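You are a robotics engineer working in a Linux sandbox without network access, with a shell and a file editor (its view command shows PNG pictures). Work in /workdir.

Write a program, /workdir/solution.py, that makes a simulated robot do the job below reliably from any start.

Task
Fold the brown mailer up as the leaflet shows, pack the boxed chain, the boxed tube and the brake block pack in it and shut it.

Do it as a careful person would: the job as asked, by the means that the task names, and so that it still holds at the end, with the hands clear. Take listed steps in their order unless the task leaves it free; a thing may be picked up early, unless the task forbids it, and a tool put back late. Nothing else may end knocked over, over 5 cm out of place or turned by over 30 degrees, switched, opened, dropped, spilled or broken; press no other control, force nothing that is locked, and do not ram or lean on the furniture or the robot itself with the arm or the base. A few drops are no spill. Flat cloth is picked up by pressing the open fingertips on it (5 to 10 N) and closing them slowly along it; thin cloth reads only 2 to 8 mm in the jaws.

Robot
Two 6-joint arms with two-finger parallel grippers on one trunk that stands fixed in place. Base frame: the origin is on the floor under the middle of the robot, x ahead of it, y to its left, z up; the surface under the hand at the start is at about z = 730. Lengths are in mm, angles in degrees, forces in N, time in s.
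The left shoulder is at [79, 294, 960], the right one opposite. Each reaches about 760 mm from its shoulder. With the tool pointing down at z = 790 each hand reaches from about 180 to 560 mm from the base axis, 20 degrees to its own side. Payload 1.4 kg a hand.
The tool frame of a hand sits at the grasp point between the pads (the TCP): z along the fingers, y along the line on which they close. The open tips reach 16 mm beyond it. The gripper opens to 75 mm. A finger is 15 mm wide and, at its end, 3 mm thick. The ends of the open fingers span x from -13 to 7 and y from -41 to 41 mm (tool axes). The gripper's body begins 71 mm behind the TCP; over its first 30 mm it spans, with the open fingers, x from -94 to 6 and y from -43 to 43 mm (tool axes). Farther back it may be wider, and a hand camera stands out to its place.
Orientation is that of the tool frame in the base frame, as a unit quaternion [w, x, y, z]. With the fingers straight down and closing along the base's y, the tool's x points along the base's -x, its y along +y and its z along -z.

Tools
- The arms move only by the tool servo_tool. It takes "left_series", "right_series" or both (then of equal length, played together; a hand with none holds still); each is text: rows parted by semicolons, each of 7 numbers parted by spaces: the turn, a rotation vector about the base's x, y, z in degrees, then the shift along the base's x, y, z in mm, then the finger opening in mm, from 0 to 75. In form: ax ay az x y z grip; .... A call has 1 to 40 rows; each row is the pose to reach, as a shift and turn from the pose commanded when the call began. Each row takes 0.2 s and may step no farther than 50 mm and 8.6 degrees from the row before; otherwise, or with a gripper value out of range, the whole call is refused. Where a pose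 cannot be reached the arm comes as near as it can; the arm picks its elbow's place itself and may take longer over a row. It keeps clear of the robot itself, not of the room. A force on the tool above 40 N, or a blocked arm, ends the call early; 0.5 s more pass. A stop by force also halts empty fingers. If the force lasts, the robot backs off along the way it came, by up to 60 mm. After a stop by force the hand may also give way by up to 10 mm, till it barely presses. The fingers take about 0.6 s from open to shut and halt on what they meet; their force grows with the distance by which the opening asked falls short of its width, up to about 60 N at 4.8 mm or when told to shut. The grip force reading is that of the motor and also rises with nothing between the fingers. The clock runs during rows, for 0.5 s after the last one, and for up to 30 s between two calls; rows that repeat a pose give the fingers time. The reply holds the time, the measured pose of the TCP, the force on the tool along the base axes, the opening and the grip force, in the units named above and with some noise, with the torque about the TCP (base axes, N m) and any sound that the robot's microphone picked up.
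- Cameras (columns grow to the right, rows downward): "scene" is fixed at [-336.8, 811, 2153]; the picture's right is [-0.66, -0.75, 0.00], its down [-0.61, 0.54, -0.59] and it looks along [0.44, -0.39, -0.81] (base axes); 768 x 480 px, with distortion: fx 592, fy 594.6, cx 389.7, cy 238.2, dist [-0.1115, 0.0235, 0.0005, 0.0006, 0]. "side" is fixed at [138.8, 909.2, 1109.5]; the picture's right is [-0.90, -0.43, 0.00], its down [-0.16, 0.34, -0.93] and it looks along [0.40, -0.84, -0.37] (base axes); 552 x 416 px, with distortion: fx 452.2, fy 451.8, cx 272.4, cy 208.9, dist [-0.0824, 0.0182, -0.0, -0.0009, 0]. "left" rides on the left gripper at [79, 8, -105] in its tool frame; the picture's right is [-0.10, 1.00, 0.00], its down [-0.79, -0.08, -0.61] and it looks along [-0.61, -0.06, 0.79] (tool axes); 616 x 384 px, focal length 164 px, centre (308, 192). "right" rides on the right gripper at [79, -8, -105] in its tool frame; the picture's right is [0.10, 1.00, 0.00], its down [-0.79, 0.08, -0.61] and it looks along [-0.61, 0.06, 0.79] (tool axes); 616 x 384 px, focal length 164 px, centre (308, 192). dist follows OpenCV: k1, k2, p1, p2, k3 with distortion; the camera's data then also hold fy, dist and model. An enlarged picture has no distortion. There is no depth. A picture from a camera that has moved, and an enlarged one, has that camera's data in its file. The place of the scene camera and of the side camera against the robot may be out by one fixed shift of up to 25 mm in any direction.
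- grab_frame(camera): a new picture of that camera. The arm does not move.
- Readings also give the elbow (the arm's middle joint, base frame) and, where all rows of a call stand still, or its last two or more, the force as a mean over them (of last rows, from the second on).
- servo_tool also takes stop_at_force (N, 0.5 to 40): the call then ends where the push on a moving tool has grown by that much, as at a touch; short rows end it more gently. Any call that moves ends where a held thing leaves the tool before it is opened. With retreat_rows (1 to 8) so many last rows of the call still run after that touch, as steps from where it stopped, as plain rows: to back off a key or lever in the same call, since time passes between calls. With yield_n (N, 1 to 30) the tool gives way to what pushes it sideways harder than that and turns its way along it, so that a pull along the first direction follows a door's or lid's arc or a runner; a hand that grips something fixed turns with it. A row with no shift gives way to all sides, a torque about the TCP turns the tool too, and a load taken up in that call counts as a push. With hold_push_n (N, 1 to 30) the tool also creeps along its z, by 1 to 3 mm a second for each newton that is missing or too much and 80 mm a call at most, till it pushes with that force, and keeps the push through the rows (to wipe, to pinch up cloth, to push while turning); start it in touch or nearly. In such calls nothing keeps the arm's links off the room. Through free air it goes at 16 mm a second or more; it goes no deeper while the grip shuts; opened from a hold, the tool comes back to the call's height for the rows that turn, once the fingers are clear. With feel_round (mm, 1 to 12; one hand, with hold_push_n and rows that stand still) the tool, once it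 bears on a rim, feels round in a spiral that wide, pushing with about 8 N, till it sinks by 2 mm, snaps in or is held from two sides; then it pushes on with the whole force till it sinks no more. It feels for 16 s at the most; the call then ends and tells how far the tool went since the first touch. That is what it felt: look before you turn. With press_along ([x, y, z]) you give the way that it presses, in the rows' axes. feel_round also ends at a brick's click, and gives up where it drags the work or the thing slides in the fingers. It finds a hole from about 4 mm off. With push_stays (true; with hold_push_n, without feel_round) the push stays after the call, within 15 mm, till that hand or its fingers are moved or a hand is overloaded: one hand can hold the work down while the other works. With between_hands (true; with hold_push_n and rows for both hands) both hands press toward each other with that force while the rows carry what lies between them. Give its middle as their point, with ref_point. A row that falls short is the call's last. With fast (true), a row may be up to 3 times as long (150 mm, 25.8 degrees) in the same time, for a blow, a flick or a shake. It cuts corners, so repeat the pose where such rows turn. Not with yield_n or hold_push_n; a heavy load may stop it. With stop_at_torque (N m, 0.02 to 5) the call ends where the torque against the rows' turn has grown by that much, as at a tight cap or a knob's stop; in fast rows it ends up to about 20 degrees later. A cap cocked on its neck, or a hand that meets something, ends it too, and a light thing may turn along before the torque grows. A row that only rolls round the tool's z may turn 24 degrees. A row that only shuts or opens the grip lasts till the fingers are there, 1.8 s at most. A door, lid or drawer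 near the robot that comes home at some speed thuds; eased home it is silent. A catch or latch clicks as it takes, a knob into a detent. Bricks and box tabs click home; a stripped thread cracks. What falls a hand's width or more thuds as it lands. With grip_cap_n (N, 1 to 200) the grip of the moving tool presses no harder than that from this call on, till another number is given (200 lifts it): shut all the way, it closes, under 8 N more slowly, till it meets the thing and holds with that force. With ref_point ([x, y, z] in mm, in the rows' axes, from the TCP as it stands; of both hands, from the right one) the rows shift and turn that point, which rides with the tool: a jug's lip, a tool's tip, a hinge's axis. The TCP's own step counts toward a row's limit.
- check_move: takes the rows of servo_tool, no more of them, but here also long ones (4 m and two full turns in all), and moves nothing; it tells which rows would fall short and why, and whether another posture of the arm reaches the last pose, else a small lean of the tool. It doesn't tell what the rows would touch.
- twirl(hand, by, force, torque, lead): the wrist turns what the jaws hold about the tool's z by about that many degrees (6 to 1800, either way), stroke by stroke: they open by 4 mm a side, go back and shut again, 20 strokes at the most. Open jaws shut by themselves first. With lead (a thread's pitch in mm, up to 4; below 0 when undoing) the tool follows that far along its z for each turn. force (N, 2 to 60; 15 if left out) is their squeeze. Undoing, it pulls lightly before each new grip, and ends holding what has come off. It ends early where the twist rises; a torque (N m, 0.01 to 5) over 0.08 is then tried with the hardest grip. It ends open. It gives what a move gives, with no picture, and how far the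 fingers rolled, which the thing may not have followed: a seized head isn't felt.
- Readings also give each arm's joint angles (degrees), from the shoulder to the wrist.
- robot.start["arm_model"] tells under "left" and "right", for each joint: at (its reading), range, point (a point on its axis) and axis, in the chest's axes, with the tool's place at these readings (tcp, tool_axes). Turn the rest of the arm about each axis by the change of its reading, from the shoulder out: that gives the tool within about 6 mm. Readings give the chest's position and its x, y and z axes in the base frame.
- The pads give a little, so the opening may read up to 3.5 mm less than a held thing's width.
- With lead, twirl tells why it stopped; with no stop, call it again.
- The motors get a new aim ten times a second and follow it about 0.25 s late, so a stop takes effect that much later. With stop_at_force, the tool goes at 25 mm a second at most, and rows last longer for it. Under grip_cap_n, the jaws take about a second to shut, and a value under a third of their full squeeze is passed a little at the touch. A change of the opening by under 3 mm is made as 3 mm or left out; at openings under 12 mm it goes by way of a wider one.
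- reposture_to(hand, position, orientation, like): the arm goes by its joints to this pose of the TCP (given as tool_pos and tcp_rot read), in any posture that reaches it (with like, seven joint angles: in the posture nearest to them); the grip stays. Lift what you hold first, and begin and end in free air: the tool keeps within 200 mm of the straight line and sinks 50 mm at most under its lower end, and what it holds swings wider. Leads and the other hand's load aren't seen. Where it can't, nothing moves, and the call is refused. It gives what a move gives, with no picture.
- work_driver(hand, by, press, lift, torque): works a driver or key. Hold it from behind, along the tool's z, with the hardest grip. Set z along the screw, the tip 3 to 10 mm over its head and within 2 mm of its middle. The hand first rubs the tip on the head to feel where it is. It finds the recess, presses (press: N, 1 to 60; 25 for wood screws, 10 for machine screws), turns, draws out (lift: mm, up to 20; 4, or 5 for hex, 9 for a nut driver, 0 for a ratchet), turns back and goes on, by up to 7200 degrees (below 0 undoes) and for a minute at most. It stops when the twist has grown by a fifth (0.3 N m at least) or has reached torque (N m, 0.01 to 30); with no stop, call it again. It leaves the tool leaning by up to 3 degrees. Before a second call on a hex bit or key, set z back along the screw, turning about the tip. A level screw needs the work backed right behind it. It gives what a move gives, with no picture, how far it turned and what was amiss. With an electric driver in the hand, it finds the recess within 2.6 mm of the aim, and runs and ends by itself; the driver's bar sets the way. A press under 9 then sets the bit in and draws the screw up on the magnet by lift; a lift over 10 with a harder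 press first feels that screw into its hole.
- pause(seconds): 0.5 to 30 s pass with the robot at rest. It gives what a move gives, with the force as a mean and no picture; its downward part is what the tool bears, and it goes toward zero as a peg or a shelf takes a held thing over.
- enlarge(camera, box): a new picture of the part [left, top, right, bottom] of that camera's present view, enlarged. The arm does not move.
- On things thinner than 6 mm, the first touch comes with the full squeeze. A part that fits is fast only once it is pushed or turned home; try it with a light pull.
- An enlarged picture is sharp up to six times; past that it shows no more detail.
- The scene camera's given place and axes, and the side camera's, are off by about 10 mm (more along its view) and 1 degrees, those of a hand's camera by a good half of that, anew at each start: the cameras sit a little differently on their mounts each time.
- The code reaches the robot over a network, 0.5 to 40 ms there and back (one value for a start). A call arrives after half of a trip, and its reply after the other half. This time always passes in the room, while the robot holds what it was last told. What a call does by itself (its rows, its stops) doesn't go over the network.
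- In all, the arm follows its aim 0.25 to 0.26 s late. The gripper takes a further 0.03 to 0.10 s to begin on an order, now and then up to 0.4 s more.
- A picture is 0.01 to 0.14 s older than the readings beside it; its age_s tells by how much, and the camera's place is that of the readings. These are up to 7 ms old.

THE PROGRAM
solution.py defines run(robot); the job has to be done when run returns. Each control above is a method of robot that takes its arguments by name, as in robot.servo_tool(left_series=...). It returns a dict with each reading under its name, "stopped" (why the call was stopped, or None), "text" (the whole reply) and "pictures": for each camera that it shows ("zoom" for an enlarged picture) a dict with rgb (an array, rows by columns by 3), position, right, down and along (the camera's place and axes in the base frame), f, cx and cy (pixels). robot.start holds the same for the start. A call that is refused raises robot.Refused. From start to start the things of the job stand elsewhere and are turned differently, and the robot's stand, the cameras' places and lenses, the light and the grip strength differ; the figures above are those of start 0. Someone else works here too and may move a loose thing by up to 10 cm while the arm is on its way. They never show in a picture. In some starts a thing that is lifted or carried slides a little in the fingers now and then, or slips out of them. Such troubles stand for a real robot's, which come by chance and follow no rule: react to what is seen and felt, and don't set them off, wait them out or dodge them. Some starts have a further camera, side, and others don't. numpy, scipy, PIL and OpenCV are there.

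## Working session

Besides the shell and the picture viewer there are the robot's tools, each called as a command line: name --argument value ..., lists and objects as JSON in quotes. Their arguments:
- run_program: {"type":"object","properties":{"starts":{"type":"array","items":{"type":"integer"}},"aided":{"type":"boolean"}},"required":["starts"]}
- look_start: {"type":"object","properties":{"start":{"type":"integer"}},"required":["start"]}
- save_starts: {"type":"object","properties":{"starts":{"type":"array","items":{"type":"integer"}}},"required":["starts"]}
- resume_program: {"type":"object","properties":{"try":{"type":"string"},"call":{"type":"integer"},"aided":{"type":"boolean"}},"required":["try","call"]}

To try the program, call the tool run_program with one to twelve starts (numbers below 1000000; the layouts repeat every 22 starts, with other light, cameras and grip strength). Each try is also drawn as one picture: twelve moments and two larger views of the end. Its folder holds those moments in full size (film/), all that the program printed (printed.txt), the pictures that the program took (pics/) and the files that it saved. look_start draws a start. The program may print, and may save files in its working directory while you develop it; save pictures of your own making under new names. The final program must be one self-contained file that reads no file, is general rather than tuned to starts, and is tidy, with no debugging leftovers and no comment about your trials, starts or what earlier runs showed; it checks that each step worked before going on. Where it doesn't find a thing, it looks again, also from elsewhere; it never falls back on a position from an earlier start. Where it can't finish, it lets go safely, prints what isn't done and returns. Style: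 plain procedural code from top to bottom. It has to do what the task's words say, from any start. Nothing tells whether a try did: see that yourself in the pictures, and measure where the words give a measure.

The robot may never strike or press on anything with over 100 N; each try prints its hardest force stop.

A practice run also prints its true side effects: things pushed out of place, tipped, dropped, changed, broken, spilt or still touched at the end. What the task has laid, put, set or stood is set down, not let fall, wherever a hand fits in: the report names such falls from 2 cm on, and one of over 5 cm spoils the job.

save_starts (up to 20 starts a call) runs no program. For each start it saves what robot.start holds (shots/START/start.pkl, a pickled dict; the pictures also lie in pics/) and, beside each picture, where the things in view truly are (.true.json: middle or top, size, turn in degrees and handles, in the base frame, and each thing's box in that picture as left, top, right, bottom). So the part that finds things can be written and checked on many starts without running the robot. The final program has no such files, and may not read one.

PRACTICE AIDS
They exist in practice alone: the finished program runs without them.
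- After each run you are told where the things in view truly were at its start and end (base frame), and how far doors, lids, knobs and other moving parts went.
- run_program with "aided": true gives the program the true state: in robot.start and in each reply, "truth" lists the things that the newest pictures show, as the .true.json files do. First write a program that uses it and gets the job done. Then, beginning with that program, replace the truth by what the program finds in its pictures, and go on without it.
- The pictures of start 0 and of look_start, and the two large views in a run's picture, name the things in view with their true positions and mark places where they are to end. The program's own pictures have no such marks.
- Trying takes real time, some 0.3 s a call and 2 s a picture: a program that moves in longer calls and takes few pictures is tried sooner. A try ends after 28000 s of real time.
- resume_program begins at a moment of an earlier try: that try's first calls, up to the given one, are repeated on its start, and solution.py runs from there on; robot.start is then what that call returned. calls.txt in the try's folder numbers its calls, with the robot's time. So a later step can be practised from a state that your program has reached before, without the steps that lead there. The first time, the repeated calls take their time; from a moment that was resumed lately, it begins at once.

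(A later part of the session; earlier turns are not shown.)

View /tmp/end134.png

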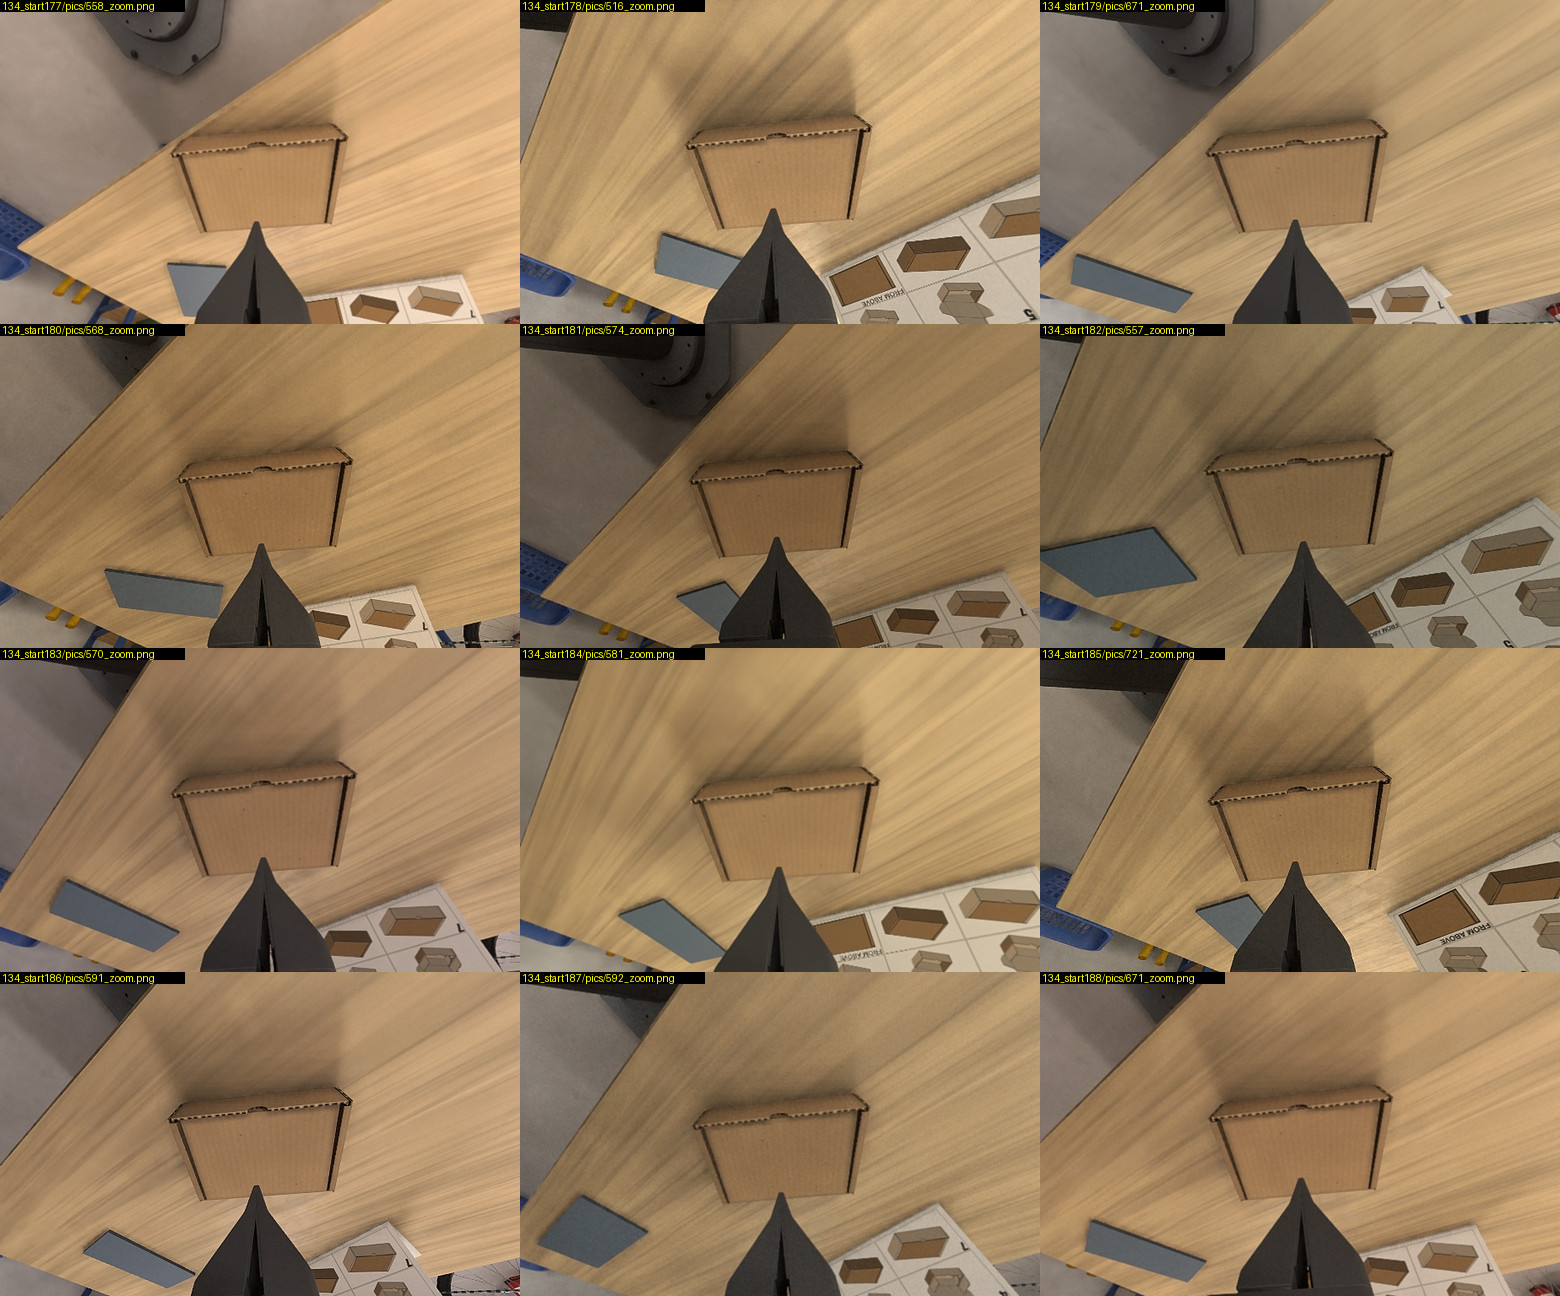

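run_program --starts '[189,190,191,192,193,194,195,196,197,198]'

```text
start 189: the program ran to its end; ended at 1113 s after 506 calls; force stops 0; side effects: none; picture: runs/135_start189/film.png
truly, at the start (base frame, mm): brown mailer middle [467.0, 256.0, 731.0], turned -61.0 degrees; boxed chain middle [573.0, -206.0, 749.0], turned 99.0 degrees; brown mailer inside top [470.0, 258.0, 733.0], turned -61.0 degrees; boxed tube middle [491.0, -217.0, 755.0], turned 96.0 degrees; brake block pack middle [648.0, -195.0, 748.0], turned 98.0 degrees; brown mailer front wall middle [389.0, 212.0, 731.0], turned to 0.0 degrees (shut 90.0, open 0.0); brown mailer left front ear middle [331.0, 319.0, 731.0], turned to -0.0 degrees (shut 90.0, open 0.0); brown mailer right front ear middle [449.0, 107.0, 731.0], turned to -0.0 degrees (shut 90.0, open 0.0); brown mailer left outer wall middle [404.0, 368.0, 731.0], turned to -0.0 degrees (shut 90.0, open 0.0); brown mailer right outer wall middle [529.0, 143.0, 731.0], turned to -0.0 degrees (shut 90.0, open 0.0); brown mailer left wall top middle [388.0, 398.0, 731.0], turned to 0.0 degrees (shut 90.0, open 0.0); bicycle spares board middle [571.0, -206.0, 734.0], turned 98.0 degrees; brown mailer right wall top middle [546.0, 113.0, 731.0], turned to 0.0 degrees (shut 90.0, open 0.0); brown mailer back wall middle [545.0, 299.0, 731.0], turned to -0.0 degrees (shut 90.0, open 0.0); brown mailer left inner wall middle [372.0, 427.0, 731.0], turned to 0.0 degrees (shut 90.0, open 0.0); brown mailer right inner wall middle [562.0, 84.0, 731.0], turned to 0.0 degrees (shut 90.0, open 0.0)
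truly, at the end (base frame, mm): brown mailer middle [428.0, 147.0, 731.0], turned -116.0 degrees; boxed chain middle [428.0, 153.0, 743.0], turned -24.0 degrees; brown mailer inside top [432.0, 146.0, 733.0], turned -116.0 degrees; boxed tube middle [402.0, 100.0, 749.0], turned -27.0 degrees; brake block pack middle [452.0, 206.0, 742.0], turned -23.0 degrees; brown mailer left front ear middle [439.0, 247.0, 761.0], turned to 89.5 degrees (shut 90.0, open 0.0); brown mailer left wall top middle [469.0, 233.0, 793.0], turned to 81.5 degrees (shut 90.0, open 0.0); brown mailer left outer wall middle [471.0, 236.0, 762.0], turned to 89.6 degrees (shut 90.0, open 0.0); brown mailer left lid wing middle [466.0, 226.0, 768.0], turned to 89.0 degrees (shut 90.0, open 0.0); brown mailer left inner wall middle [468.0, 230.0, 764.0], turned to 97.8 degrees (shut 90.0, open 0.0); brown mailer front wall middle [374.0, 173.0, 762.0], turned to 89.2 degrees (shut 90.0, open 0.0); brown mailer tuck flap middle [377.0, 172.0, 761.0], turned to 88.4 degrees (shut 90.0, open 0.0); brown mailer left back ear middle [498.0, 219.0, 760.0], turned to 89.5 degrees (shut 90.0, open 0.0); brown mailer lid middle [428.0, 147.0, 790.0], turned to 91.1 degrees (shut 90.0, open 0.0); brown mailer right front ear middle [357.0, 76.0, 761.0], turned to 89.5 degrees (shut 90.0, open 0.0); brown mailer back wall middle [481.0, 122.0, 762.0], turned to 91.2 degrees (shut 90.0, open 0.0)
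truly, parts that move: brown mailer front wall turns from 90 (shut) to 0 (open) degrees: 0 at the start, 0 to 131.9 on the way, 89.2 at the end; brown mailer left front ear turns from 90 (shut) to 0 (open) degrees: -0 at the start, -0 to 149.8 on the way, 89.5 at the end; brown mailer right front ear turns from 90 (shut) to 0 (open) degrees: -0 at the start, -0 to 148.9 on the way, 89.5 at the end; brown mailer left outer wall turns from 90 (shut) to 0 (open) degrees: -0 at the start, -0 to 90.4 on the way, 89.6 at the end; brown mailer right outer wall turns from 90 (shut) to 0 (open) degrees: -0 at the start, -0 to 90.4 on the way, 89.6 at the end; brown mailer left wall top turns from 90 (shut) to 0 (open) degrees: 0 at the start, 0 to 99.1 on the way, 81.5 at the end; brown mailer right wall top turns from 90 (shut) to 0 (open) degrees: 0 at the start, 0 to 99.5 on the way, 81.8 at the end; brown mailer back wall turns from 90 (shut) to 0 (open) degrees: -0 at the start, -0.1 to 91.3 on the way, 91.2 at the end

start 190: the program ran to its end; ended at 1183 s after 522 calls; force stops 0; side effects: none; picture: runs/135_start190/film.png
truly, at the start (base frame, mm): brown mailer middle [473.0, 173.0, 731.0], turned -167.0 degrees; boxed chain middle [411.0, -276.0, 749.0], turned 20.0 degrees; brown mailer inside top [474.0, 169.0, 733.0], turned -167.0 degrees; boxed tube middle [384.0, -198.0, 755.0], turned 17.0 degrees; brake block pack middle [435.0, -348.0, 748.0], turned 19.0 degrees; brown mailer right back ear middle [375.0, 60.0, 731.0], turned to 0.0 degrees (shut 90.0, open 0.0); brown mailer right wall top middle [314.0, 136.0, 731.0], turned to 0.0 degrees (shut 90.0, open 0.0); brown mailer right inner wall middle [282.0, 129.0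, 731.0], turned to 0.0 degrees (shut 90.0, open 0.0); brown mailer right outer wall middle [347.0, 144.0, 731.0], turned to -0.0 degrees (shut 90.0, open 0.0); brown mailer right lid wing middle [407.0, -26.0, 731.0], turned to 0.0 degrees (shut 90.0, open 0.0); brown mailer right front ear middle [335.0, 231.0, 731.0], turned to -0.0 degrees (shut 90.0, open 0.0); brown mailer back wall middle [493.0, 86.0, 731.0], turned to -0.0 degrees (shut 90.0, open 0.0); bicycle spares board middle [410.0, -274.0, 734.0], turned 19.0 degrees; brown mailer lid middle [513.0, 0.0, 731.0], turned to -0.0 degrees (shut 90.0, open 0.0); brown mailer front wall middle [453.0, 260.0, 731.0], turned to 0.0 degrees (shut 90.0, open 0.0); brown mailer tuck flap middle [532.0, -82.0, 731.0], turned to -0.0 degrees (shut 90.0, open 0.0)
truly, at the end (base frame, mm): brown mailer middle [445.0, 141.0, 731.0], turned -122.0 degrees; boxed chain middle [451.0, 143.0, 743.0], turned -31.0 degrees; brown mailer inside top [448.0, 139.0, 733.0], turned -122.0 degrees; boxed tube middle [415.0, 96.0, 749.0], turned -32.0 degrees; brake block pack middle [477.0, 191.0, 742.0], turned -32.0 degrees; bicycle spares board middle [410.0, -274.0, 734.0], turned 19.0 degrees; brown mailer left front ear middle [468.0, 239.0, 761.0], turned to 89.5 degrees (shut 90.0, open 0.0); brown mailer left wall top middle [496.0, 221.0, 793.0], turned to 83.3 degrees (shut 90.0, open 0.0); brown mailer front wall middle [395.0, 173.0, 762.0], turned to 89.2 degrees (shut 90.0, open 0.0); brown mailer tuck flap middle [397.0, 171.0, 761.0], turned to 88.5 degrees (shut 90.0, open 0.0); brown mailer left lid wing middle [491.0, 214.0, 768.0], turned to 91.3 degrees (shut 90.0, open 0.0); brown mailer left outer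 wall middle [498.0, 224.0, 762.0], turned to 89.6 degrees (shut 90.0, open 0.0); brown mailer left inner wall middle [494.0, 218.0, 763.0], turned to 96.0 degrees (shut 90.0, open 0.0); brown mailer lid middle [445.0, 141.0, 790.0], turned to 91.1 degrees (shut 90.0, open 0.0); brown mailer left back ear middle [523.0, 204.0, 760.0], turned to 89.5 degrees (shut 90.0, open 0.0); brown mailer right front ear middle [366.0, 79.0, 761.0], turned to 89.5 degrees (shut 90.0, open 0.0)
truly, parts that move: brown mailer right back ear turns from 90 (shut) to 0 (open) degrees: 0 at the start, 0 to 154.5 on the way, 89.5 at the end; brown mailer right wall top turns from 90 (shut) to 0 (open) degrees: 0 at the start, 0 to 98.7 on the way, 81.2 at the end; brown mailer right inner wall turns from 90 (shut) to 0 (open) degrees: 0 at the start, 0 to 105.7 on the way, 98 at the end; brown mailer right outer wall turns from 90 (shut) to 0 (open) degrees: -0 at the start, -0 to 90.4 on the way, 89.6 at the end; brown mailer right lid wing turns from 90 (shut) to 0 (open) degrees: 0 at the start, 0 to 157.6 on the way, 89 at the end; brown mailer right front ear turns from 90 (shut) to 0 (open) degrees: -0 at the start, -0.4 to 150.5 on the way, 89.5 at the end; brown mailer back wall turns from 90 (shut) to 0 (open) degrees: -0 at the start, -0.1 to 91.3 on the way, 91.2 at the end; brown mailer lid turns from 90 (shut) to 0 (open) degrees: -0 at the start, -2.9 to 91.1 on the way, 91.1 at the end

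start 191: the program ran to its end; ended at 1034 s after 473 calls; force stops 0; side effects: none; picture: runs/135_start191/film.png
truly, at the start (base frame, mm): brown mailer middle [417.0, 172.0, 731.0], turned -120.0 degrees; boxed chain middle [375.0, -252.0, 749.0], turned -27.0 degrees; brown mailer inside top [420.0, 170.0, 733.0], turned -120.0 degrees; boxed tube middle [414.0, -180.0, 755.0], turned -30.0 degrees; brake block pack middle [338.0, -319.0, 748.0], turned -28.0 degrees; brown mailer right front ear middle [280.0, 112.0, 731.0], turned to -0.0 degrees (shut 90.0, open 0.0); brown mailer right outer wall middle [352.0, 61.0, 731.0], turned to -0.0 degrees (shut 90.0, open 0.0); brown mailer right wall top middle [335.0, 31.0, 731.0], turned to 0.0 degrees (shut 90.0, open 0.0); brown mailer right inner wall middle [318.0, 3.0, 731.0], turned to 0.0 degrees (shut 90.0, open 0.0); brown mailer front wall middle [339.0, 217.0, 731.0], turned to 0.0 degrees (shut 90.0, open 0.0); brown mailer right back ear middle [432.0, 23.0, 731.0], turned to 0.0 degrees (shut 90.0, open 0.0); bicycle spares board middle [376.0, -250.0, 734.0], turned -28.0 degrees; brown mailer back wall middle [494.0, 128.0, 731.0], turned to -0.0 degrees (shut 90.0, open 0.0); brown mailer right lid wing middle [516.0, -12.0, 731.0], turned to 0.0 degrees (shut 90.0, open 0.0); brown mailer left front ear middle [401.0, 321.0, 731.0], turned to -0.0 degrees (shut 90.0, open 0.0); brown mailer left outer wall middle [481.0, 284.0, 731.0], turned to -0.0 degrees (shut 90.0, open 0.0)
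truly, at the end (base frame, mm): brown mailer middle [415.0, 167.0, 731.0], turned -120.0 degrees; boxed chain middle [416.0, 169.0, 743.0], turned -30.0 degrees; brown mailer inside top [418.0, 165.0, 733.0], turned -120.0 degrees; boxed tube middle [383.0, 123.0, 749.0], turned -31.0 degrees; brake block pack middle [444.0, 217.0, 742.0], turned -30.0 degrees; bicycle spares board middle [376.0, -250.0, 734.0], turned -28.0 degrees; brown mailer left front ear middle [434.0, 266.0, 761.0], turned to 89.5 degrees (shut 90.0, open 0.0); brown mailer left wall top middle [462.0, 249.0, 793.0], turned to 83.1 degrees (shut 90.0, open 0.0); brown mailer front wall middle [363.0, 197.0, 762.0], turned to 89.2 degrees (shut 90.0, open 0.0); brown mailer tuck flap middle [366.0, 195.0, 761.0], turned to 88.5 degrees (shut 90.0, open 0.0); brown mailer left lid wing middle [459.0, 242.0, 768.0], turned to 89.0 degrees (shut 90.0, open 0.0); brown mailer left outer wall middle [464.0, 252.0, 762.0], turned to 89.6 degrees (shut 90.0, open 0.0); brown mailer left inner wall middle [460.0, 246.0, 763.0], turned to 96.2 degrees (shut 90.0, open 0.0); brown mailer lid middle [415.0, 167.0, 790.0], turned to 91.1 degrees (shut 90.0, open 0.0); brown mailer left back ear middle [490.0, 233.0, 760.0], turned to 89.5 degrees (shut 90.0, open 0.0); brown mailer right front ear middle [338.0, 101.0, 761.0], turned to 89.5 degrees (shut 90.0, open 0.0)
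truly, parts that move: brown mailer right front ear turns from 90 (shut) to 0 (open) degrees: -0 at the start, -0.2 to 150.3 on the way, 89.5 at the end; brown mailer right outer wall turns from 90 (shut) to 0 (open) degrees: -0 at the start, -0 to 90.4 on the way, 89.6 at the end; brown mailer right wall top turns from 90 (shut) to 0 (open) degrees: 0 at the start, 0 to 98.8 on the way, 82.4 at the end; brown mailer right inner wall turns from 90 (shut) to 0 (open) degrees: 0 at the start, 0 to 98.9 on the way, 96.9 at the end; brown mailer front wall turns from 90 (shut) to 0 (open) degrees: 0 at the start, 0 to 127.3 on the way, 89.2 at the end; brown mailer right back ear turns from 90 (shut) to 0 (open) degrees: 0 at the start, 0 to 155.9 on the way, 89.5 at the end; brown mailer back wall turns from 90 (shut) to 0 (open) degrees: -0 at the start, -0.1 to 91.3 on the way, 91.2 at the end; brown mailer right lid wing turns from 90 (shut) to 0 (open) degrees: 0 at the start, 0 to 153.4 on the way, 89 at the end

start 192: the program ran to its end; ended at 1184 s after 567 calls; force stops 0; side effects: none; picture: runs/135_start192/film.png
truly, at the start (base frame, mm): brown mailer middle [445.0, 162.0, 731.0], turned -106.0 degrees; boxed chain middle [477.0, -334.0, 749.0], turned -146.0 degrees; brown mailer inside top [449.0, 161.0, 733.0], turned -106.0 degrees; boxed tube middle [521.0, -403.0, 755.0], turned -149.0 degrees; brake block pack middle [436.0, -270.0, 748.0], turned -147.0 degrees; brown mailer right front ear middle [327.0, 70.0, 731.0], turned to -0.0 degrees (shut 90.0, open 0.0); brown mailer right wall top middle [400.0, 6.0, 731.0], turned to 0.0 degrees (shut 90.0, open 0.0); brown mailer right inner wall middle [391.0,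 -26.0, 731.0], turned to 0.0 degrees (shut 90.0, open 0.0); brown mailer right outer wall middle [410.0, 38.0, 731.0], turned to -0.0 degrees (shut 90.0, open 0.0); brown mailer front wall middle [360.0, 187.0, 731.0], turned to 0.0 degrees (shut 90.0, open 0.0); brown mailer right back ear middle [497.0, 21.0, 731.0], turned to 0.0 degrees (shut 90.0, open 0.0); bicycle spares board middle [478.0, -335.0, 734.0], turned -147.0 degrees; brown mailer back wall middle [532.0, 137.0, 731.0], turned to -0.0 degrees (shut 90.0, open 0.0); brown mailer left front ear middle [394.0, 303.0, 731.0], turned to -0.0 degrees (shut 90.0, open 0.0); brown mailer right lid wing middle [587.0, 8.0, 731.0], turned to 0.0 degrees (shut 90.0, open 0.0); brown mailer left outer wall middle [481.0, 286.0, 731.0], turned to -0.0 degrees (shut 90.0, open 0.0)
truly, at the end (base frame, mm): brown mailer middle [441.0, 141.0, 731.0], turned -114.0 degrees; boxed chain middle [442.0, 143.0, 743.0], turned 156.0 degrees; brown mailer inside top [445.0, 139.0, 733.0], turned -114.0 degrees; boxed tube middle [417.0, 92.0, 749.0], turned 155.0 degrees; brake block pack middle [470.0, 194.0, 742.0], turned 155.0 degrees; bicycle spares board middle [478.0, -335.0, 734.0], turned -147.0 degrees; brown mailer left front ear middle [450.0, 241.0, 761.0], turned to 89.5 degrees (shut 90.0, open 0.0); brown mailer left wall top middle [480.0, 227.0, 793.0], turned to 82.5 degrees (shut 90.0, open 0.0); brown mailer left outer wall middle [482.0, 230.0, 762.0], turned to 89.6 degrees (shut 90.0, open 0.0); brown mailer left lid wing middle [477.0, 219.0, 768.0], turned to 91.1 degrees (shut 90.0, open 0.0); brown mailer left inner wall middle [479.0, 224.0, 763.0], turned to 96.8 degrees (shut 90.0,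 open 0.0); brown mailer front wall middle [387.0, 165.0, 762.0], turned to 89.2 degrees (shut 90.0, open 0.0); brown mailer tuck flap middle [390.0, 164.0, 761.0], turned to 88.5 degrees (shut 90.0, open 0.0); brown mailer left back ear middle [510.0, 214.0, 760.0], turned to 89.5 degrees (shut 90.0, open 0.0); brown mailer lid middle [441.0, 141.0, 790.0], turned to 91.1 degrees (shut 90.0, open 0.0); brown mailer back wall middle [494.0, 117.0, 762.0], turned to 91.2 degrees (shut 90.0, open 0.0)
truly, parts that move: brown mailer right front ear turns from 90 (shut) to 0 (open) degrees: -0 at the start, -0.4 to 150 on the way, 89.5 at the end; brown mailer right wall top turns from 90 (shut) to 0 (open) degrees: 0 at the start, 0 to 97.9 on the way, 81.1 at the end; brown mailer right inner wall turns from 90 (shut) to 0 (open) degrees: 0 at the start, 0 to 108.3 on the way, 98.1 at the end; brown mailer right outer wall turns from 90 (shut) to 0 (open) degrees: -0 at the start, -0 to 90.4 on the way, 89.6 at the end; brown mailer front wall turns from 90 (shut) to 0 (open) degrees: 0 at the start, 0 to 131.7 on the way, 89.2 at the end; brown mailer right back ear turns from 90 (shut) to 0 (open) degrees: 0 at the start, 0 to 154.1 on the way, 89.5 at the end; brown mailer back wall turns from 90 (shut) to 0 (open) degrees: -0 at the start, -0.2 to 91.3 on the way, 91.2 at the end; brown mailer left front ear turns from 90 (shut) to 0 (open) degrees: -0 at the start, -0 to 149.6 on the way, 89.5 at the end
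setback: the back wall has sprung back

start 193: the program ran to its end; ended at 1074 s after 489 calls; force stops 1, the hardest at 49 N; side effects: none; picture: runs/135_start193/film.png
truly, at the start (base frame, mm): brown mailer middle [447.0, 290.0, 731.0], turned -102.0 degrees; boxed chain middle [563.0, -94.0, 749.0], turned -120.0 degrees; brown mailer inside top [451.0, 289.0, 733.0], turned -102.0 degrees; boxed tube middle [633.0, -136.0, 755.0], turned -123.0 degrees; brake block pack middle [498.0, -54.0, 748.0], turned -121.0 degrees; brown mailer right front ear middle [335.0, 191.0, 731.0], turned to -0.0 degrees (shut 90.0, open 0.0); brown mailer front wall middle [360.0, 309.0, 731.0], turned to 0.0 degrees (shut 90.0, open 0.0); brown mailer right outer wall middle [419.0, 164.0, 731.0], turned to -0.0 degrees (shut 90.0, open 0.0); brown mailer right wall top middle [412.0, 131.0, 731.0], turned to 0.0 degrees (shut 90.0, open 0.0); brown mailer right inner wall middle [405.0, 99.0, 731.0], turned to 0.0 degrees (shut 90.0, open 0.0); brown mailer right back ear middle [507.0, 153.0, 731.0], turned to 0.0 degrees (shut 90.0, open 0.0); brown mailer left front ear middle [387.0, 427.0, 731.0], turned to -0.0 degrees (shut 90.0, open 0.0); brown mailer back wall middle [535.0, 271.0, 731.0], turned to -0.0 degrees (shut 90.0, open 0.0); brown mailer left outer wall middle [475.0, 416.0, 731.0], turned to -0.0 degrees (shut 90.0, open 0.0); brown mailer left wall top middle [482.0, 449.0, 731.0], turned to 0.0 degrees (shut 90.0, open 0.0); brown mailer left back ear middle [559.0, 389.0, 731.0], turned to 0.0 degrees (shut 90.0, open 0.0)
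truly, at the end (base frame, mm): brown mailer middle [443.0, 143.0, 731.0], turned -123.0 degrees; boxed chain middle [449.0, 145.0, 743.0], turned 147.0 degrees; brown mailer inside top [447.0, 141.0, 733.0], turned -123.0 degrees; boxed tube middle [411.0, 99.0, 749.0], turned 146.0 degrees; brake block pack middle [482.0, 188.0, 742.0], turned 148.0 degrees; brown mailer left front ear middle [467.0, 241.0, 761.0], turned to 89.5 degrees (shut 90.0, open 0.0); brown mailer left wall top middle [495.0, 223.0, 793.0], turned to 84.1 degrees (shut 90.0, open 0.0); brown mailer front wall middle [394.0, 175.0, 762.0], turned to 89.2 degrees (shut 90.0, open 0.0); brown mailer tuck flap middle [396.0, 174.0, 761.0], turned to 88.5 degrees (shut 90.0, open 0.0); brown mailer left lid wing middle [490.0, 215.0, 768.0], turned to 93.3 degrees (shut 90.0, open 0.0); brown mailer left outer wall middle [497.0, 226.0, 762.0], turned to 89.6 degrees (shut 90.0, open 0.0); brown mailer left inner wall middle [493.0, 220.0, 763.0], turned to 95.2 degrees (shut 90.0, open 0.0); brown mailer lid middle [444.0, 143.0, 790.0], turned to 91.1 degrees (shut 90.0, open 0.0); brown mailer left back ear middle [522.0, 205.0, 760.0], turned to 89.5 degrees (shut 90.0, open 0.0); brown mailer right front ear middle [364.0, 81.0, 761.0], turned to 89.5 degrees (shut 90.0, open 0.0); brown mailer right wall top middle [392.0, 63.0, 793.0], turned to 80.4 degrees (shut 90.0, open 0.0)
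truly, parts that move: brown mailer right front ear turns from 90 (shut) to 0 (open) degrees: -0 at the start, -0.1 to 149.5 on the way, 89.5 at the end; brown mailer front wall turns from 90 (shut) to 0 (open) degrees: 0 at the start, 0 to 132 on the way, 89.2 at the end; brown mailer right outer wall turns from 90 (shut) to 0 (open) degrees: -0 at the start, -0 to 90.4 on the way, 89.6 at the end; brown mailer right wall top turns from 90 (shut) to 0 (open) degrees: 0 at the start, 0 to 98.4 on the way, 80.4 at the end; brown mailer right inner wall turns from 90 (shut) to 0 (open) degrees: 0 at the start, 0 to 110.2 on the way, 98.8 at the end; brown mailer right back ear turns from 90 (shut) to 0 (open) degrees: 0 at the start, 0 to 157.6 on the way, 89.5 at the end; brown mailer left front ear turns from 90 (shut) to 0 (open) degrees: -0 at the start, -0.3 to 149.1 on the way, 89.5 at the end; brown mailer back wall turns from 90 (shut) to 0 (open) degrees: -0 at the start, -0.1 to 91.3 on the way, 91.2 at the end

start 194: the program ran to its end; ended at 1224 s after 553 calls; force stops 0; side effects: none; picture: runs/135_start194/film.png
truly, at the start (base frame, mm): brown mailer middle [405.0, 272.0, 731.0], turned 28.0 degrees; boxed chain middle [469.0, -96.0, 749.0], turned -114.0 degrees; brown mailer inside top [403.0, 275.0, 733.0], turned 28.0 degrees; boxed tube middle [543.0, -130.0, 755.0], turned -117.0 degrees; brake block pack middle [399.0, -65.0, 748.0], turned -115.0 degrees; brown mailer left outer wall middle [291.0, 211.0, 731.0], turned to -0.0 degrees (shut 90.0, open 0.0); brown mailer left back ear middle [257.0, 292.0, 731.0], turned to 0.0 degrees (shut 90.0, open 0.0); brown mailer left wall top middle [262.0, 195.0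, 731.0], turned to 0.0 degrees (shut 90.0, open 0.0); brown mailer left inner wall middle [232.0, 179.0, 731.0], turned to 0.0 degrees (shut 90.0, open 0.0); brown mailer back wall middle [363.0, 351.0, 731.0], turned to -0.0 degrees (shut 90.0, open 0.0); brown mailer left front ear middle [340.0, 137.0, 731.0], turned to -0.0 degrees (shut 90.0, open 0.0); brown mailer left lid wing middle [224.0, 377.0, 731.0], turned to 0.0 degrees (shut 90.0, open 0.0); brown mailer front wall middle [447.0, 193.0, 731.0], turned to 0.0 degrees (shut 90.0, open 0.0); brown mailer lid middle [321.0, 428.0, 731.0], turned to -0.0 degrees (shut 90.0, open 0.0); brown mailer right back ear middle [470.0, 407.0, 731.0], turned to 0.0 degrees (shut 90.0, open 0.0); brown mailer right outer wall middle [519.0, 333.0, 731.0], turned to -0.0 degrees (shut 90.0, open 0.0)
truly, at the end (base frame, mm): brown mailer middle [446.0, 152.0, 731.0], turned -120.0 degrees; boxed chain middle [450.0, 152.0, 743.0], turned 151.0 degrees; brown mailer inside top [449.0, 150.0, 733.0], turned -120.0 degrees; boxed tube middle [420.0, 104.0, 749.0], turned 149.0 degrees; brake block pack middle [482.0, 201.0, 742.0], turned 151.0 degrees; brown mailer left front ear middle [466.0, 250.0, 761.0], turned to 89.5 degrees (shut 90.0, open 0.0); brown mailer left wall top middle [494.0, 234.0, 793.0], turned to 82.3 degrees (shut 90.0, open 0.0); brown mailer front wall middle [395.0, 182.0, 762.0], turned to 89.4 degrees (shut 90.0, open 0.0); brown mailer tuck flap middle [397.0, 180.0, 761.0], turned to 88.1 degrees (shut 90.0, open 0.0); brown mailer left lid wing middle [490.0, 226.0, 768.0], turned to 91.3 degrees (shut 90.0, open 0.0); brown mailer left outer wall middle [496.0, 237.0, 762.0], turned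 to 89.6 degrees (shut 90.0, open 0.0); brown mailer left inner wall middle [492.0, 230.0, 763.0], turned to 97.0 degrees (shut 90.0, open 0.0); brown mailer lid middle [446.0, 151.0, 790.0], turned to 91.5 degrees (shut 90.0, open 0.0); brown mailer left back ear middle [522.0, 217.0, 760.0], turned to 89.5 degrees (shut 90.0, open 0.0); brown mailer right front ear middle [369.0, 86.0, 761.0], turned to 89.5 degrees (shut 90.0, open 0.0); brown mailer right wall top middle [398.0, 70.0, 793.0], turned to 80.6 degrees (shut 90.0, open 0.0)
truly, parts that move: brown mailer left outer wall turns from 90 (shut) to 0 (open) degrees: -0 at the start, -0 to 90.4 on the way, 89.6 at the end; brown mailer left back ear turns from 90 (shut) to 0 (open) degrees: 0 at the start, 0 to 153.8 on the way, 89.5 at the end; brown mailer left wall top turns from 90 (shut) to 0 (open) degrees: 0 at the start, 0 to 98.7 on the way, 82.3 at the end; brown mailer left inner wall turns from 90 (shut) to 0 (open) degrees: 0 at the start, 0 to 109.5 on the way, 97 at the end; brown mailer back wall turns from 90 (shut) to 0 (open) degrees: -0 at the start, -0.1 to 91.3 on the way, 90.8 at the end; brown mailer left front ear turns from 90 (shut) to 0 (open) degrees: -0 at the start, -0.4 to 149.9 on the way, 89.5 at the end; brown mailer left lid wing turns from 90 (shut) to 0 (open) degrees: 0 at the start, 0 to 160.6 on the way, 91.3 at the end; brown mailer front wall turns from 90 (shut) to 0 (open) degrees: 0 at the start, 0 to 131.7 on the way, 89.4 at the end

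start 195: the program ran to its end; ended at 1120 s after 497 calls; force stops 0; side effects: none; picture: runs/135_start195/film.png
truly, at the start (base frame, mm): brown mailer middle [419.0, 173.0, 731.0], turned 159.0 degrees; boxed chain middle [324.0, -197.0, 749.0], turned 80.0 degrees; brown mailer inside top [418.0, 169.0, 733.0], turned 159.0 degrees; boxed tube middle [243.0, -182.0, 755.0], turned 77.0 degrees; brake block pack middle [399.0, -212.0, 748.0], turned 79.0 degrees; brown mailer back wall middle [387.0, 89.0, 731.0], turned to -0.0 degrees (shut 90.0, open 0.0); brown mailer right outer wall middle [299.0, 219.0, 731.0], turned to -0.0 degrees (shut 90.0, open 0.0); brown mailer right back ear middle [275.0, 134.0, 731.0], turned to 0.0 degrees (shut 90.0, open 0.0); brown mailer right wall top middle [268.0, 232.0, 731.0], turned to 0.0 degrees (shut 90.0, open 0.0); bicycle spares board middle [322.0, -197.0, 734.0], turned 79.0 degrees; brown mailer front wall middle [452.0, 256.0, 731.0], turned to 0.0 degrees (shut 90.0, open 0.0); brown mailer right front ear middle [338.0, 299.0, 731.0], turned to -0.0 degrees (shut 90.0, open 0.0); brown mailer tuck flap middle [325.0, -71.0, 731.0], turned to -0.0 degrees (shut 90.0, open 0.0); brown mailer right inner wall middle [237.0, 244.0, 731.0], turned to 0.0 degrees (shut 90.0, open 0.0); brown mailer lid middle [355.0, 7.0, 731.0], turned to -0.0 degrees (shut 90.0, open 0.0); brown mailer right lid wing middle [253.0, 46.0, 731.0], turned to 0.0 degrees (shut 90.0, open 0.0)
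truly, at the end (base frame, mm): brown mailer middle [439.0, 133.0, 731.0], turned -116.0 degrees; boxed chain middle [443.0, 138.0, 743.0], turned -26.0 degrees; brown mailer inside top [443.0, 131.0, 733.0], turned -116.0 degrees; boxed tube middle [413.0, 87.0, 749.0], turned -27.0 degrees; brake block pack middle [470.0, 189.0, 742.0], turned -27.0 degrees; brown mailer left front ear middle [452.0, 233.0, 761.0], turned to 89.5 degrees (shut 90.0, open 0.0); brown mailer left wall top middle [482.0, 218.0, 793.0], turned to 81.1 degrees (shut 90.0, open 0.0); brown mailer left outer wall middle [483.0, 221.0, 762.0], turned to 89.6 degrees (shut 90.0, open 0.0); bicycle spares board middle [322.0, -197.0, 734.0], turned 79.0 degrees; brown mailer left lid wing middle [478.0, 210.0, 768.0], turned to 92.3 degrees (shut 90.0, open 0.0); brown mailer left inner wall middle [480.0, 215.0, 764.0], turned to 98.2 degrees (shut 90.0, open 0.0); brown mailer front wall middle [386.0, 160.0, 762.0], turned to 89.4 degrees (shut 90.0, open 0.0); brown mailer tuck flap middle [389.0, 158.0, 761.0], turned to 88.1 degrees (shut 90.0, open 0.0); brown mailer left back ear middle [511.0, 204.0, 760.0], turned to 89.5 degrees (shut 90.0, open 0.0); brown mailer lid middle [440.0, 133.0, 790.0], turned to 91.5 degrees (shut 90.0, open 0.0); brown mailer right front ear middle [367.0, 63.0, 761.0], turned to 89.5 degrees (shut 90.0, open 0.0)
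truly, parts that move: brown mailer back wall turns from 90 (shut) to 0 (open) degrees: -0 at the start, -0.1 to 91.3 on the way, 90.8 at the end; brown mailer right outer wall turns from 90 (shut) to 0 (open) degrees: -0 at the start, -0 to 90.4 on the way, 89.6 at the end; brown mailer right back ear turns from 90 (shut) to 0 (open) degrees: 0 at the start, 0 to 156.2 on the way, 89.5 at the end; brown mailer right wall top turns from 90 (shut) to 0 (open) degrees: 0 at the start, 0 to 98.5 on the way, 80.1 at the end; brown mailer front wall turns from 90 (shut) to 0 (open) degrees: 0 at the start, 0 to 133.2 on the way, 89.4 at the end; brown mailer right front ear turns from 90 (shut) to 0 (open) degrees: -0 at the start, -0.4 to 149.6 on the way, 89.5 at the end; brown mailer tuck flap turns from 90 (shut) to 0 (open) degrees: -0 at the start, -7.2 to 123.1 on the way, 88.1 at the end; brown mailer right inner wall turns from 90 (shut) to 0 (open) degrees: 0 at the start, 0 to 109.4 on the way, 99.1 at the end

start 196: the program ran to its end; ended at 1086 s after 496 calls; force stops 0; side effects: none; picture: runs/135_start196/film.png
truly, at the start (base frame, mm): brown mailer middle [402.0, 140.0, 731.0], turned -28.0 degrees; boxed chain middle [474.0, -193.0, 749.0], turned 92.0 degrees; brown mailer inside top [404.0, 144.0, 733.0], turned -28.0 degrees; boxed tube middle [392.0, -195.0, 755.0], turned 89.0 degrees; brake block pack middle [550.0, -191.0, 748.0], turned 91.0 degrees; brown mailer left front ear middle [254.0, 119.0, 731.0], turned to -0.0 degrees (shut 90.0, open 0.0); brown mailer front wall middle [360.0, 61.0, 731.0], turned to 0.0 degrees (shut 90.0, open 0.0); brown mailer left outer wall middle [288.0, 201.0, 731.0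], turned to -0.0 degrees (shut 90.0, open 0.0); brown mailer left wall top middle [258.0, 217.0, 731.0], turned to -0.0 degrees (shut 90.0, open 0.0); brown mailer left inner wall middle [229.0, 232.0, 731.0], turned to -0.0 degrees (shut 90.0, open 0.0); brown mailer left back ear middle [337.0, 275.0, 731.0], turned to 0.0 degrees (shut 90.0, open 0.0); brown mailer right front ear middle [468.0, 5.0, 731.0], turned to -0.0 degrees (shut 90.0, open 0.0); brown mailer back wall middle [444.0, 219.0, 731.0], turned to -0.0 degrees (shut 90.0, open 0.0); brown mailer right outer wall middle [516.0, 80.0, 731.0], turned to -0.0 degrees (shut 90.0, open 0.0); brown mailer right wall top middle [546.0, 64.0, 731.0], turned to 0.0 degrees (shut 90.0, open 0.0); brown mailer left lid wing middle [389.0, 349.0, 731.0], turned to 0.0 degrees (shut 90.0, open 0.0)
truly, at the end (base frame, mm): brown mailer middle [443.0, 138.0, 731.0], turned -122.0 degrees; boxed chain middle [445.0, 141.0, 743.0], turned -30.0 degrees; brown mailer inside top [446.0, 136.0, 733.0], turned -122.0 degrees; boxed tube middle [415.0, 89.0, 749.0], turned -31.0 degrees; brake block pack middle [475.0, 186.0, 742.0], turned -31.0 degrees; brown mailer left front ear middle [464.0, 236.0, 761.0], turned to 89.5 degrees (shut 90.0, open 0.0); brown mailer left wall top middle [493.0, 219.0, 793.0], turned to 82.6 degrees (shut 90.0, open 0.0); brown mailer front wall middle [392.0, 169.0, 762.0], turned to 89.2 degrees (shut 90.0, open 0.0); brown mailer tuck flap middle [395.0, 167.0, 761.0], turned to 88.5 degrees (shut 90.0, open 0.0); brown mailer left lid wing middle [488.0, 211.0, 768.0], turned to 92.7 degrees (shut 90.0, open 0.0); brown mailer left outer wall middle [494.0, 221.0, 762.0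], turned to 89.6 degrees (shut 90.0, open 0.0); brown mailer left inner wall middle [491.0, 215.0, 763.0], turned to 96.7 degrees (shut 90.0, open 0.0); brown mailer lid middle [443.0, 137.0, 790.0], turned to 91.1 degrees (shut 90.0, open 0.0); brown mailer left back ear middle [520.0, 202.0, 760.0], turned to 89.5 degrees (shut 90.0, open 0.0); bicycle spares board middle [472.0, -193.0, 734.0], turned 91.0 degrees; brown mailer right front ear middle [364.0, 74.0, 761.0], turned to 89.5 degrees (shut 90.0, open 0.0)
truly, parts that move: brown mailer left front ear turns from 90 (shut) to 0 (open) degrees: -0 at the start, -0.6 to 149.5 on the way, 89.5 at the end; brown mailer front wall turns from 90 (shut) to 0 (open) degrees: 0 at the start, 0 to 131.5 on the way, 89.2 at the end; brown mailer left outer wall turns from 90 (shut) to 0 (open) degrees: -0 at the start, -0 to 90.4 on the way, 89.6 at the end; brown mailer left wall top turns from 90 (shut) to 0 (open) degrees: -0 at the start, -0 to 99.1 on the way, 82.6 at the end; brown mailer left inner wall turns from 90 (shut) to 0 (open) degrees: -0 at the start, -0 to 98.3 on the way, 96.7 at the end; brown mailer left back ear turns from 90 (shut) to 0 (open) degrees: 0 at the start, 0 to 153.5 on the way, 89.5 at the end; brown mailer right front ear turns from 90 (shut) to 0 (open) degrees: -0 at the start, -0.1 to 148.9 on the way, 89.5 at the end; brown mailer back wall turns from 90 (shut) to 0 (open) degrees: -0 at the start, -0.1 to 91.3 on the way, 91.2 at the end

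start 197: the program ran to its end; ended at 1172 s after 536 calls; force stops 0; side effects: none; picture: runs/135_start197/film.png
truly, at the start (base frame, mm): brown mailer middle [316.0, 225.0, 731.0], turned -109.0 degrees; boxed chain middle [472.0, -140.0, 749.0], turned 66.0 degrees; brown mailer inside top [319.0, 224.0, 733.0], turned -109.0 degrees; boxed tube middle [397.0, -105.0, 755.0], turned 63.0 degrees; brake block pack middle [541.0, -171.0, 748.0], turned 65.0 degrees; brown mailer back wall middle [400.0, 196.0, 731.0], turned to -0.0 degrees (shut 90.0, open 0.0); brown mailer front wall middle [231.0, 254.0, 731.0], turned to 0.0 degrees (shut 90.0, open 0.0); brown mailer right outer wall middle [274.0, 103.0, 731.0], turned to -0.0 degrees (shut 90.0, open 0.0); brown mailer right back ear middle [360.0, 82.0, 731.0], turned to 0.0 degrees (shut 90.0, open 0.0); brown mailer left outer wall middle [357.0, 347.0, 731.0], turned to -0.0 degrees (shut 90.0, open 0.0); brown mailer left back ear middle [438.0, 311.0, 731.0], turned to 0.0 degrees (shut 90.0, open 0.0); brown mailer lid middle [484.0, 168.0, 731.0], turned to -0.0 degrees (shut 90.0, open 0.0); brown mailer right wall top middle [263.0, 71.0, 731.0], turned to 0.0 degrees (shut 90.0, open 0.0); brown mailer right front ear middle [193.0, 139.0, 731.0], turned to -0.0 degrees (shut 90.0, open 0.0); brown mailer left wall top middle [368.0, 379.0, 731.0], turned to 0.0 degrees (shut 90.0, open 0.0); brown mailer left front ear middle [271.0, 368.0, 731.0], turned to -0.0 degrees (shut 90.0, open 0.0)
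truly, at the end (base frame, mm): brown mailer middle [438.0, 148.0, 731.0], turned -124.0 degrees; boxed chain middle [445.0, 151.0, 743.0], turned -34.0 degrees; brown mailer inside top [441.0, 145.0, 733.0], turned -124.0 degrees; boxed tube middle [407.0, 103.0, 749.0], turned -34.0 degrees; brake block pack middle [475.0, 198.0, 742.0], turned -35.0 degrees; brown mailer left front ear middle [463.0, 245.0, 761.0], turned to 89.5 degrees (shut 90.0, open 0.0); brown mailer left wall top middle [491.0, 227.0, 793.0], turned to 80.6 degrees (shut 90.0, open 0.0); brown mailer front wall middle [388.0, 181.0, 762.0], turned to 89.2 degrees (shut 90.0, open 0.0); brown mailer tuck flap middle [391.0, 179.0, 761.0], turned to 88.5 degrees (shut 90.0, open 0.0); brown mailer left lid wing middle [486.0, 219.0, 768.0], turned to 91.2 degrees (shut 90.0, open 0.0); brown mailer left outer wall middle [492.0, 229.0, 762.0], turned to 89.6 degrees (shut 90.0, open 0.0); brown mailer left inner wall middle [488.0, 224.0, 764.0], turned to 98.6 degrees (shut 90.0, open 0.0); brown mailer lid middle [438.0, 147.0, 790.0], turned to 91.1 degrees (shut 90.0, open 0.0); brown mailer left back ear middle [517.0, 209.0, 760.0], turned to 89.5 degrees (shut 90.0, open 0.0); brown mailer right front ear middle [357.0, 87.0, 761.0], turned to 89.5 degrees (shut 90.0, open 0.0); brown mailer right wall top middle [385.0, 68.0, 793.0], turned to 81.6 degrees (shut 90.0, open 0.0)
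truly, parts that move: brown mailer back wall turns from 90 (shut) to 0 (open) degrees: -0 at the start, -0.1 to 91.3 on the way, 91.2 at the end; brown mailer front wall turns from 90 (shut) to 0 (open) degrees: 0 at the start, 0 to 131.8 on the way, 89.2 at the end; brown mailer right outer wall turns from 90 (shut) to 0 (open) degrees: -0 at the start, -0 to 90.4 on the way, 89.6 at the end; brown mailer right back ear turns from 90 (shut) to 0 (open) degrees: 0 at the start, 0 to 156.1 on the way, 89.5 at the end; brown mailer left outer wall turns from 90 (shut) to 0 (open) degrees: -0 at the start, -0 to 90.4 on the way, 89.6 at the end; brown mailer left back ear turns from 90 (shut) to 0 (open) degrees: 0 at the start, 0 to 154.3 on the way, 89.5 at the end; brown mailer lid turns from 90 (shut) to 0 (open) degrees: -0 at the start, -2.5 to 91.1 on the way, 91.1 at the end; brown mailer right wall top turns from 90 (shut) to 0 (open) degrees: 0 at the start, 0 to 98.7 on the way, 81.6 at the end

start 198: the program ran to its end; ended at 1208 s after 547 calls; force stops 0; side effects: none; picture: runs/135_start198/film.png
truly, at the start (base frame, mm): brown mailer middle [407.0, 270.0, 731.0], turned -61.0 degrees; boxed chain middle [454.0, -181.0, 749.0], turned -156.0 degrees; brown mailer inside top [410.0, 272.0, 733.0], turned -61.0 degrees; boxed tube middle [486.0, -256.0, 755.0], turned -159.0 degrees; brake block pack middle [425.0, -111.0, 748.0], turned -157.0 degrees; brown mailer front wall middle [329.0, 226.0, 731.0], turned to 0.0 degrees (shut 90.0, open 0.0); brown mailer right front ear middle [389.0, 121.0, 731.0], turned to -0.0 degrees (shut 90.0, open 0.0); brown mailer left front ear middle [271.0, 333.0, 731.0], turned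 to -0.0 degrees (shut 90.0, open 0.0); brown mailer right outer wall middle [470.0, 157.0, 731.0], turned to -0.0 degrees (shut 90.0, open 0.0); brown mailer left outer wall middle [344.0, 382.0, 731.0], turned to -0.0 degrees (shut 90.0, open 0.0); brown mailer right wall top middle [486.0, 127.0, 731.0], turned to 0.0 degrees (shut 90.0, open 0.0); brown mailer back wall middle [485.0, 313.0, 731.0], turned to -0.0 degrees (shut 90.0, open 0.0); brown mailer left wall top middle [328.0, 412.0, 731.0], turned to 0.0 degrees (shut 90.0, open 0.0); brown mailer right inner wall middle [502.0, 98.0, 731.0], turned to 0.0 degrees (shut 90.0, open 0.0); brown mailer right back ear middle [543.0, 207.0, 731.0], turned to 0.0 degrees (shut 90.0, open 0.0); brown mailer left back ear middle [425.0, 418.0, 731.0], turned to 0.0 degrees (shut 90.0, open 0.0)
truly, at the end (base frame, mm): brown mailer middle [434.0, 145.0, 731.0], turned -117.0 degrees; boxed chain middle [434.0, 147.0, 743.0], turned 154.0 degrees; brown mailer inside top [438.0, 143.0, 733.0], turned -117.0 degrees; boxed tube middle [407.0, 97.0, 749.0], turned 153.0 degrees; brake block pack middle [462.0, 198.0, 742.0], turned 154.0 degrees; brown mailer left front ear middle [448.0, 245.0, 761.0], turned to 89.5 degrees (shut 90.0, open 0.0); brown mailer left wall top middle [478.0, 230.0, 793.0], turned to 81.7 degrees (shut 90.0, open 0.0); brown mailer left outer wall middle [479.0, 233.0, 762.0], turned to 89.6 degrees (shut 90.0, open 0.0); brown mailer left lid wing middle [475.0, 223.0, 768.0], turned to 89.0 degrees (shut 90.0, open 0.0); brown mailer left inner wall middle [476.0, 227.0, 763.0], turned to 97.5 degrees (shut 90.0, open 0.0); brown mailer front wall middle [381.0, 172.0, 762.0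], turned to 89.4 degrees (shut 90.0, open 0.0); brown mailer tuck flap middle [384.0, 171.0, 761.0], turned to 88.1 degrees (shut 90.0, open 0.0); brown mailer left back ear middle [506.0, 215.0, 760.0], turned to 89.5 degrees (shut 90.0, open 0.0); brown mailer lid middle [435.0, 145.0, 790.0], turned to 91.4 degrees (shut 90.0, open 0.0); bicycle spares board middle [455.0, -183.0, 734.0], turned -157.0 degrees; brown mailer right front ear middle [361.0, 76.0, 761.0], turned to 89.5 degrees (shut 90.0, open 0.0)
truly, parts that move: brown mailer front wall turns from 90 (shut) to 0 (open) degrees: 0 at the start, 0 to 132 on the way, 89.4 at the end; brown mailer right front ear turns from 90 (shut) to 0 (open) degrees: -0 at the start, -0.4 to 148.8 on the way, 89.5 at the end; brown mailer left front ear turns from 90 (shut) to 0 (open) degrees: -0 at the start, -0.1 to 147 on the way, 89.5 at the end; brown mailer right outer wall turns from 90 (shut) to 0 (open) degrees: -0 at the start, -0 to 90.4 on the way, 89.6 at the end; brown mailer left outer wall turns from 90 (shut) to 0 (open) degrees: -0 at the start, -0 to 90.4 on the way, 89.6 at the end; brown mailer right wall top turns from 90 (shut) to 0 (open) degrees: 0 at the start, 0 to 98.9 on the way, 92.5 at the end; brown mailer back wall turns from 90 (shut) to 0 (open) degrees: -0 at the start, -0.1 to 91.3 on the way, 90.9 at the end; brown mailer left wall top turns from 90 (shut) to 0 (open) degrees: 0 at the start, 0 to 99.5 on the way, 81.7 at the end
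```

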